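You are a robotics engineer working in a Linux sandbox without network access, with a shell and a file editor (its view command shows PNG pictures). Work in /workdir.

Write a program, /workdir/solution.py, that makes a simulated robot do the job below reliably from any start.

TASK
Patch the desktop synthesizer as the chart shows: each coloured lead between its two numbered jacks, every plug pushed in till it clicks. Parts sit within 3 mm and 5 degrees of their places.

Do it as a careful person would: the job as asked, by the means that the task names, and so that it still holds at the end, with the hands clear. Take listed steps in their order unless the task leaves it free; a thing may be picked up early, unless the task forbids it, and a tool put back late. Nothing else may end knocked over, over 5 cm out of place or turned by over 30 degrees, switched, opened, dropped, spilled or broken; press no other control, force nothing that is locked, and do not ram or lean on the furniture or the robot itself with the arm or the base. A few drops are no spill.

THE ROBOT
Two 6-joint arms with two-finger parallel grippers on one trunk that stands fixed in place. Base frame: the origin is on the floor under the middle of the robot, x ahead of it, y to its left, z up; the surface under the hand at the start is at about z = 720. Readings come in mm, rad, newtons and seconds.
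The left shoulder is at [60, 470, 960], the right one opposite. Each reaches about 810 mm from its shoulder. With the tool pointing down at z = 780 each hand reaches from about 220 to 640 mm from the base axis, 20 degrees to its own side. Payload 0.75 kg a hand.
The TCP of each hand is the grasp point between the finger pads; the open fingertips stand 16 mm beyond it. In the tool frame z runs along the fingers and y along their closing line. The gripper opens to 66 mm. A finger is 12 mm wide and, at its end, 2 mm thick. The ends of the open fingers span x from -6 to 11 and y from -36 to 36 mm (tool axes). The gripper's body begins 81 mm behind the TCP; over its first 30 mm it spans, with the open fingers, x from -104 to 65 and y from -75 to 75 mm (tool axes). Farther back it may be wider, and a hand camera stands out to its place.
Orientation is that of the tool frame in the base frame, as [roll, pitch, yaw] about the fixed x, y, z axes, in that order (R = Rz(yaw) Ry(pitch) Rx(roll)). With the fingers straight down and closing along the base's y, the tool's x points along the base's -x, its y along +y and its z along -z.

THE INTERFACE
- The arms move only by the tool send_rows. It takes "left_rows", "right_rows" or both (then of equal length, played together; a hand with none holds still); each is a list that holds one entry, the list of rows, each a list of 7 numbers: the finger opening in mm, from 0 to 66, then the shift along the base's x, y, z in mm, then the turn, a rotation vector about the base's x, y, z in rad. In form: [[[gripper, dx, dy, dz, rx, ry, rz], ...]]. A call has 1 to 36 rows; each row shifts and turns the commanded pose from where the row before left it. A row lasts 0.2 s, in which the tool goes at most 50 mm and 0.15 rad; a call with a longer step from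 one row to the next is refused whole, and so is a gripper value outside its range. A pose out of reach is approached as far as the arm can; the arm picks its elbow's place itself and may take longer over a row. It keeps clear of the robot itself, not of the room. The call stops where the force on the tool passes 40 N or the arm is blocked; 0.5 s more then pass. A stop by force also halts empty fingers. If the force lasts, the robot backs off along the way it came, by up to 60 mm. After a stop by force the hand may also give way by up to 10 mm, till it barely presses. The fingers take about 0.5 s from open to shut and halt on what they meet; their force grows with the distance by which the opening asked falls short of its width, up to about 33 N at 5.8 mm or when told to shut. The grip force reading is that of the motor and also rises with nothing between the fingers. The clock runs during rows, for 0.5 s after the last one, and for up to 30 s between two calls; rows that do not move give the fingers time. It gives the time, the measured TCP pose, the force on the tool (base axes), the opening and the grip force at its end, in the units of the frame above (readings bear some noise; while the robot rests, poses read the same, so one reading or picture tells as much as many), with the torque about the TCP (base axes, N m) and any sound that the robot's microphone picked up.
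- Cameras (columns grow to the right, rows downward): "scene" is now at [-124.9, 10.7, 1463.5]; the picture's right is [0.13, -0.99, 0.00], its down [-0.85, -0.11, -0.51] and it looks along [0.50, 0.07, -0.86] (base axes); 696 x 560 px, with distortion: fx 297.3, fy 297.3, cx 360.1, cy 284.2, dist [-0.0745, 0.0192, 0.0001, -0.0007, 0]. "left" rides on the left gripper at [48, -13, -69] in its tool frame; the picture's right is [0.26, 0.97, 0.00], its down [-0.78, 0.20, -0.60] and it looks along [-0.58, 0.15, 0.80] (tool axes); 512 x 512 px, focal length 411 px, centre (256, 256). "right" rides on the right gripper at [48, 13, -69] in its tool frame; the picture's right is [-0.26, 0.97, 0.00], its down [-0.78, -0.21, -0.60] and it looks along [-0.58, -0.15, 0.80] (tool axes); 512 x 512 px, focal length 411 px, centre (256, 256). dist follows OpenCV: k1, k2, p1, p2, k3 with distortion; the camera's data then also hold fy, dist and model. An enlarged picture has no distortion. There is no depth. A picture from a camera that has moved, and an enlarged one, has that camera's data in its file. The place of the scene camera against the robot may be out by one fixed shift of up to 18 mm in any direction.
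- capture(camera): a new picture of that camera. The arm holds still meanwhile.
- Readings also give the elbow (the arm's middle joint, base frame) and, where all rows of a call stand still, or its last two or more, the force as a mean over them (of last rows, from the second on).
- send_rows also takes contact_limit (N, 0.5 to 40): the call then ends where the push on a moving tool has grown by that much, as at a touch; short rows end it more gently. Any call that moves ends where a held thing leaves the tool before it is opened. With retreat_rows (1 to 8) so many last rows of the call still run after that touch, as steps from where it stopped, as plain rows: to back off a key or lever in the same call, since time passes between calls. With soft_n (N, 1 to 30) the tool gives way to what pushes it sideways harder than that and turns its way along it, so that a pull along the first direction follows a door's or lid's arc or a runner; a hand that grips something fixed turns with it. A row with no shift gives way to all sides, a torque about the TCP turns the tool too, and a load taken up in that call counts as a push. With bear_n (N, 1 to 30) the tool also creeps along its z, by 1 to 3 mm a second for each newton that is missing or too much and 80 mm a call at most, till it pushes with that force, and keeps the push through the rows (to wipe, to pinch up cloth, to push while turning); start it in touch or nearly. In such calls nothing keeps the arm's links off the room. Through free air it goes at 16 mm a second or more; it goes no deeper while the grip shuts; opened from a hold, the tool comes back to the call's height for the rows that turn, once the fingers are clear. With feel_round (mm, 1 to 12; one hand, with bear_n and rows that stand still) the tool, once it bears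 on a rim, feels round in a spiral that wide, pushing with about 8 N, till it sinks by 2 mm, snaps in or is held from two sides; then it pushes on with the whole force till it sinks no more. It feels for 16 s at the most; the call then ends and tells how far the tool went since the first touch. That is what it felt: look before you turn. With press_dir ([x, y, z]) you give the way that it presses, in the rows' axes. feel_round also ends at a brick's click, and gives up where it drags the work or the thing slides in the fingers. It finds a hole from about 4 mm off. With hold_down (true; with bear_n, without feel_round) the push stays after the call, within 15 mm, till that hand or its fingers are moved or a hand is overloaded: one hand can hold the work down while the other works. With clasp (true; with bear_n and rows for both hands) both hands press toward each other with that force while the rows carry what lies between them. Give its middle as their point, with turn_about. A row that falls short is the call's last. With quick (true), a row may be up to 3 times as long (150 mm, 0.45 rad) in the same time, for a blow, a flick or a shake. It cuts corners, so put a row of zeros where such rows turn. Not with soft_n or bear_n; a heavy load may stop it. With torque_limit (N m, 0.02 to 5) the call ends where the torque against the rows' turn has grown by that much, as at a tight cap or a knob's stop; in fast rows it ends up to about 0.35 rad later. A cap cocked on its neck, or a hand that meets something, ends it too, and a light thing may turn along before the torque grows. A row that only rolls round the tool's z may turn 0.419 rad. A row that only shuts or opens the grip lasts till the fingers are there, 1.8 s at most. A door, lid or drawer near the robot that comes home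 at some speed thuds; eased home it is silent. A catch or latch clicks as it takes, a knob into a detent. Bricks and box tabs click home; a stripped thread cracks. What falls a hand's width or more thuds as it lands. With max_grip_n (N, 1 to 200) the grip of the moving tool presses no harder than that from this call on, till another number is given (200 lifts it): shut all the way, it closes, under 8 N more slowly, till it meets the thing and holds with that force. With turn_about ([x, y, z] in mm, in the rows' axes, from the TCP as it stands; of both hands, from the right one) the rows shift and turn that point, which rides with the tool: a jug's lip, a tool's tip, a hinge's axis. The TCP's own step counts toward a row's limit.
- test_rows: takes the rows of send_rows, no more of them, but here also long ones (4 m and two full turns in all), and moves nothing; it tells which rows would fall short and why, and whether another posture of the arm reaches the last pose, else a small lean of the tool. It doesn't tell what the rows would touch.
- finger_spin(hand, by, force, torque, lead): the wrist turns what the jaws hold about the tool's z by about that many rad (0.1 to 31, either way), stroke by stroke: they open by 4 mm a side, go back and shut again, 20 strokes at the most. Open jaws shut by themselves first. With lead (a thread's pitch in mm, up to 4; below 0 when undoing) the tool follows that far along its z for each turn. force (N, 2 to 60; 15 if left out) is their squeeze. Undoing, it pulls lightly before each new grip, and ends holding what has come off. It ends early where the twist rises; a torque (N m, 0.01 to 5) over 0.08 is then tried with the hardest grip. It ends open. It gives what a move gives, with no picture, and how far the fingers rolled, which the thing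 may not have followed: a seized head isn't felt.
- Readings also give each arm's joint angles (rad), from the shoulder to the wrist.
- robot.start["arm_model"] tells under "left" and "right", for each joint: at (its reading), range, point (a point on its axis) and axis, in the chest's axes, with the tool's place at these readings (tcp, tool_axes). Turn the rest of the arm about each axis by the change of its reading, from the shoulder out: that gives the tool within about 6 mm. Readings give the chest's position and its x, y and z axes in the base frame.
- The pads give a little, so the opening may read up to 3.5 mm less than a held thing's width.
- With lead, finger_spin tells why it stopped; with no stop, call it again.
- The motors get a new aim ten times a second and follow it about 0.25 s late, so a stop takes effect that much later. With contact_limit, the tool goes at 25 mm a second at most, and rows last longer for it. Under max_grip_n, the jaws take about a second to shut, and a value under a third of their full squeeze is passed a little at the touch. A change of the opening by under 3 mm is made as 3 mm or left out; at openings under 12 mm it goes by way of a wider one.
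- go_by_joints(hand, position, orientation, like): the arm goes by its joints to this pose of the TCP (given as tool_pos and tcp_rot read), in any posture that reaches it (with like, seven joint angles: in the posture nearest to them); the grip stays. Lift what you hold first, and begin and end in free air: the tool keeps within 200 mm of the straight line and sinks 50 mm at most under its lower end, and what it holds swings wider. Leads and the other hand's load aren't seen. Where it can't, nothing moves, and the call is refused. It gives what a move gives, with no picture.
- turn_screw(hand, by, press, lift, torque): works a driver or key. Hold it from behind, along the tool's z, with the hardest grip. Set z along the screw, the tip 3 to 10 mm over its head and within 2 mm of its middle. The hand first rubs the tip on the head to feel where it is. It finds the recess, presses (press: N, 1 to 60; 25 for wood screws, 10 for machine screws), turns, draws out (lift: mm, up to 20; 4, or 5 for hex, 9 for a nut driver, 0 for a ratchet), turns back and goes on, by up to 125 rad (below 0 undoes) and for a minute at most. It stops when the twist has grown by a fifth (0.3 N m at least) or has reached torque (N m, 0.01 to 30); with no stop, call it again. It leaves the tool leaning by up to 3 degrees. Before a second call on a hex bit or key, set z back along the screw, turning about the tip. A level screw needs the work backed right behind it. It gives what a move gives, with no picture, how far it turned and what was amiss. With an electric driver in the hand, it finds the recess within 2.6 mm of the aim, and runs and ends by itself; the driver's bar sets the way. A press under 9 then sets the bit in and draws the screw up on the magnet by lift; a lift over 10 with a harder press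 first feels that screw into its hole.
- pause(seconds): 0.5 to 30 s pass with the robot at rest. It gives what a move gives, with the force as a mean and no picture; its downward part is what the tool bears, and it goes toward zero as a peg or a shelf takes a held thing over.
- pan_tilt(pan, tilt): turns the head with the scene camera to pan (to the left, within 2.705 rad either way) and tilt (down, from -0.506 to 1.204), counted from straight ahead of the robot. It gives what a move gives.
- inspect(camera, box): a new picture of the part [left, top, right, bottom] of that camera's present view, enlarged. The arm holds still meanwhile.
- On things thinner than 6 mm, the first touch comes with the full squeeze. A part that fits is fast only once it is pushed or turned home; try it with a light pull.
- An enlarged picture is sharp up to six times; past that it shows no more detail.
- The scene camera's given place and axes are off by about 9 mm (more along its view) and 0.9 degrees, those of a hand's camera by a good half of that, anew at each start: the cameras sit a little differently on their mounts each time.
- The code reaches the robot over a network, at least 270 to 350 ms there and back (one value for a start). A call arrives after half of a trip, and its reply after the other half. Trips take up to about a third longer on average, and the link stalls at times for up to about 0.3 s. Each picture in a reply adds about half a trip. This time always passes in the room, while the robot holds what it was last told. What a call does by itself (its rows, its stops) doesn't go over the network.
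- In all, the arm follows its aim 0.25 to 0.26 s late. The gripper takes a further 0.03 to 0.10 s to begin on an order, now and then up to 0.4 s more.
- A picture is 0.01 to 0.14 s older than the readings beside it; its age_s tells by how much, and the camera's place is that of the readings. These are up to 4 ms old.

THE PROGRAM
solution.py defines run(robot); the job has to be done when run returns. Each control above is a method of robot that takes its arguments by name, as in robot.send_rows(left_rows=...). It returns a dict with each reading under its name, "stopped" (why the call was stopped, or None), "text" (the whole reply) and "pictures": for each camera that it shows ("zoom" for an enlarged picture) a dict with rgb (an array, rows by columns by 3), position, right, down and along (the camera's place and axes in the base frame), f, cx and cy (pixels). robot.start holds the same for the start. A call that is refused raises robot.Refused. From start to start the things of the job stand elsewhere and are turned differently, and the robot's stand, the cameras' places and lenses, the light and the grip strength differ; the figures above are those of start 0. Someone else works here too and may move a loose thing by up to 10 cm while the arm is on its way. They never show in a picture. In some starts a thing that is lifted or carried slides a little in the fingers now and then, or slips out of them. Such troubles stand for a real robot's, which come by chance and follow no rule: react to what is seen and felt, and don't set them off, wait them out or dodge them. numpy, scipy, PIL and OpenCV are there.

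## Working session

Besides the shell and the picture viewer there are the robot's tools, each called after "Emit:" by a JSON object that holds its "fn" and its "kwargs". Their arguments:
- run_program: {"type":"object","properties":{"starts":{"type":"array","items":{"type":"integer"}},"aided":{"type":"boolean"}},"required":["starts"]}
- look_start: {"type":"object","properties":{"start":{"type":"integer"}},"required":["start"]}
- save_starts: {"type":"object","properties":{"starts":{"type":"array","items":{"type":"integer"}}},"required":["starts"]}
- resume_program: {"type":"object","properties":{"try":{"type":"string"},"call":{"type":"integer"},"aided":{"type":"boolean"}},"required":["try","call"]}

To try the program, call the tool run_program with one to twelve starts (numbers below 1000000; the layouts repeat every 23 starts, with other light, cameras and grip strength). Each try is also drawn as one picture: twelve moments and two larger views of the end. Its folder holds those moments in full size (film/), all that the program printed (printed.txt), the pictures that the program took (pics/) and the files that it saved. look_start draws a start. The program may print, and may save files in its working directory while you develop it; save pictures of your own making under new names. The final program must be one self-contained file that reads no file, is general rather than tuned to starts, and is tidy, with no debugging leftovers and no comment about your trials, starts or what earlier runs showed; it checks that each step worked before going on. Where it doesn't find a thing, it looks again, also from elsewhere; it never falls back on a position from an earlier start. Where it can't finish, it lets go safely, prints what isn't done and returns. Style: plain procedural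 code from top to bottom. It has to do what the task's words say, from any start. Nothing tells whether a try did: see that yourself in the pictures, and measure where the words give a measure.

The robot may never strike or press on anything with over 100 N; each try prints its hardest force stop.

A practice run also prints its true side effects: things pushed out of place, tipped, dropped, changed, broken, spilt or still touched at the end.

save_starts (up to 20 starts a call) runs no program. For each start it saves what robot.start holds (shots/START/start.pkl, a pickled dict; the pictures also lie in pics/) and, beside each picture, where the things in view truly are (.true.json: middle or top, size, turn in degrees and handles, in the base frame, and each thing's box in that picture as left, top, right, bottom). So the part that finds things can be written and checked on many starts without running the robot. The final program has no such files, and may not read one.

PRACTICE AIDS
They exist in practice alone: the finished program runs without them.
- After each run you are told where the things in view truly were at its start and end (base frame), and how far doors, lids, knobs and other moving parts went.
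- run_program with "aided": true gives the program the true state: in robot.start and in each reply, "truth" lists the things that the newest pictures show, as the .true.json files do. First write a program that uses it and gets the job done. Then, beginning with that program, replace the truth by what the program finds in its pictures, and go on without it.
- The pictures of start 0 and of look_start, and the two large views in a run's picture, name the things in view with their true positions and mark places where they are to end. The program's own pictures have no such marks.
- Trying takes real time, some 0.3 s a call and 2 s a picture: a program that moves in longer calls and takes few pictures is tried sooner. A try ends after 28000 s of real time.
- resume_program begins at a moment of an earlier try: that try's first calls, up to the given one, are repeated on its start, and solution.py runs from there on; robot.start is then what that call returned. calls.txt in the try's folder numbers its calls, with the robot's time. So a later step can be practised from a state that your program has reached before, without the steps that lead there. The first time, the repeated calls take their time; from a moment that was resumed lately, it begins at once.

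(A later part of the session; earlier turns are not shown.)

View /workdir/pics/blue308.png

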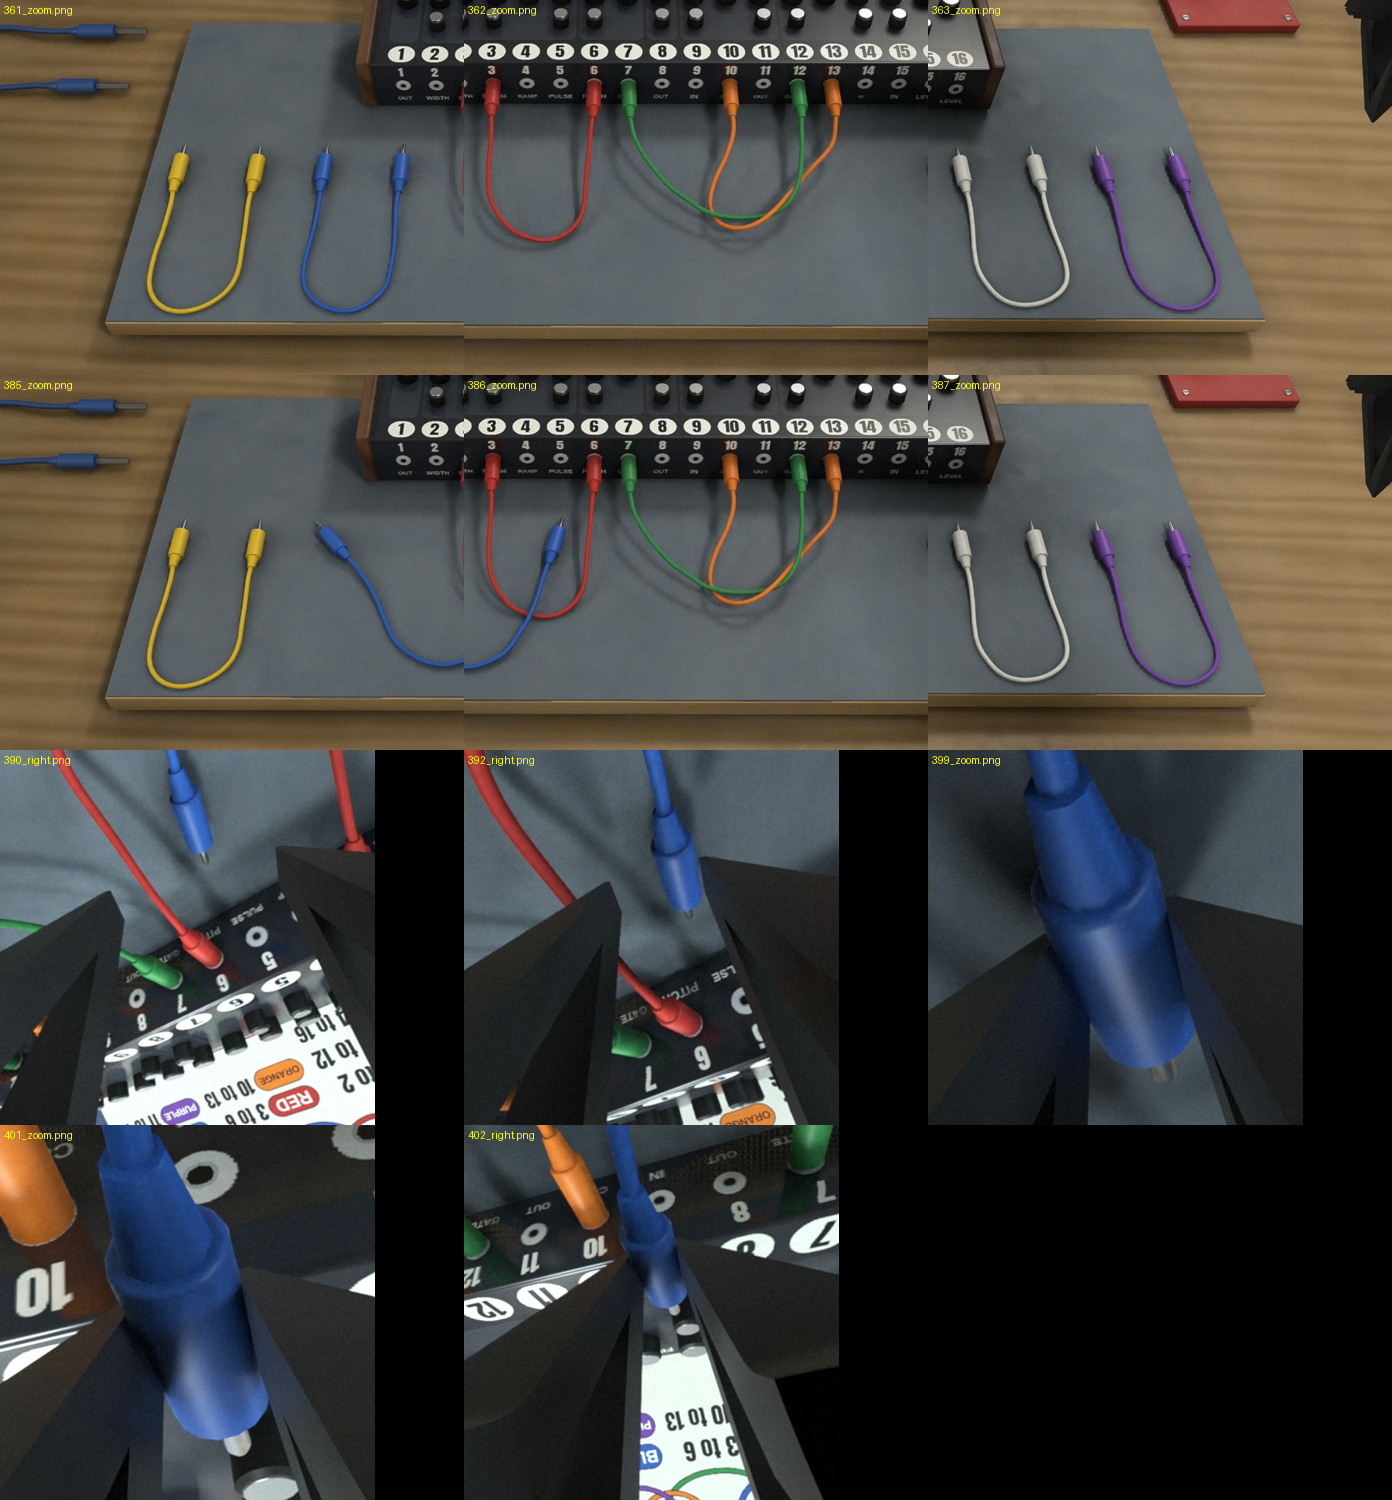

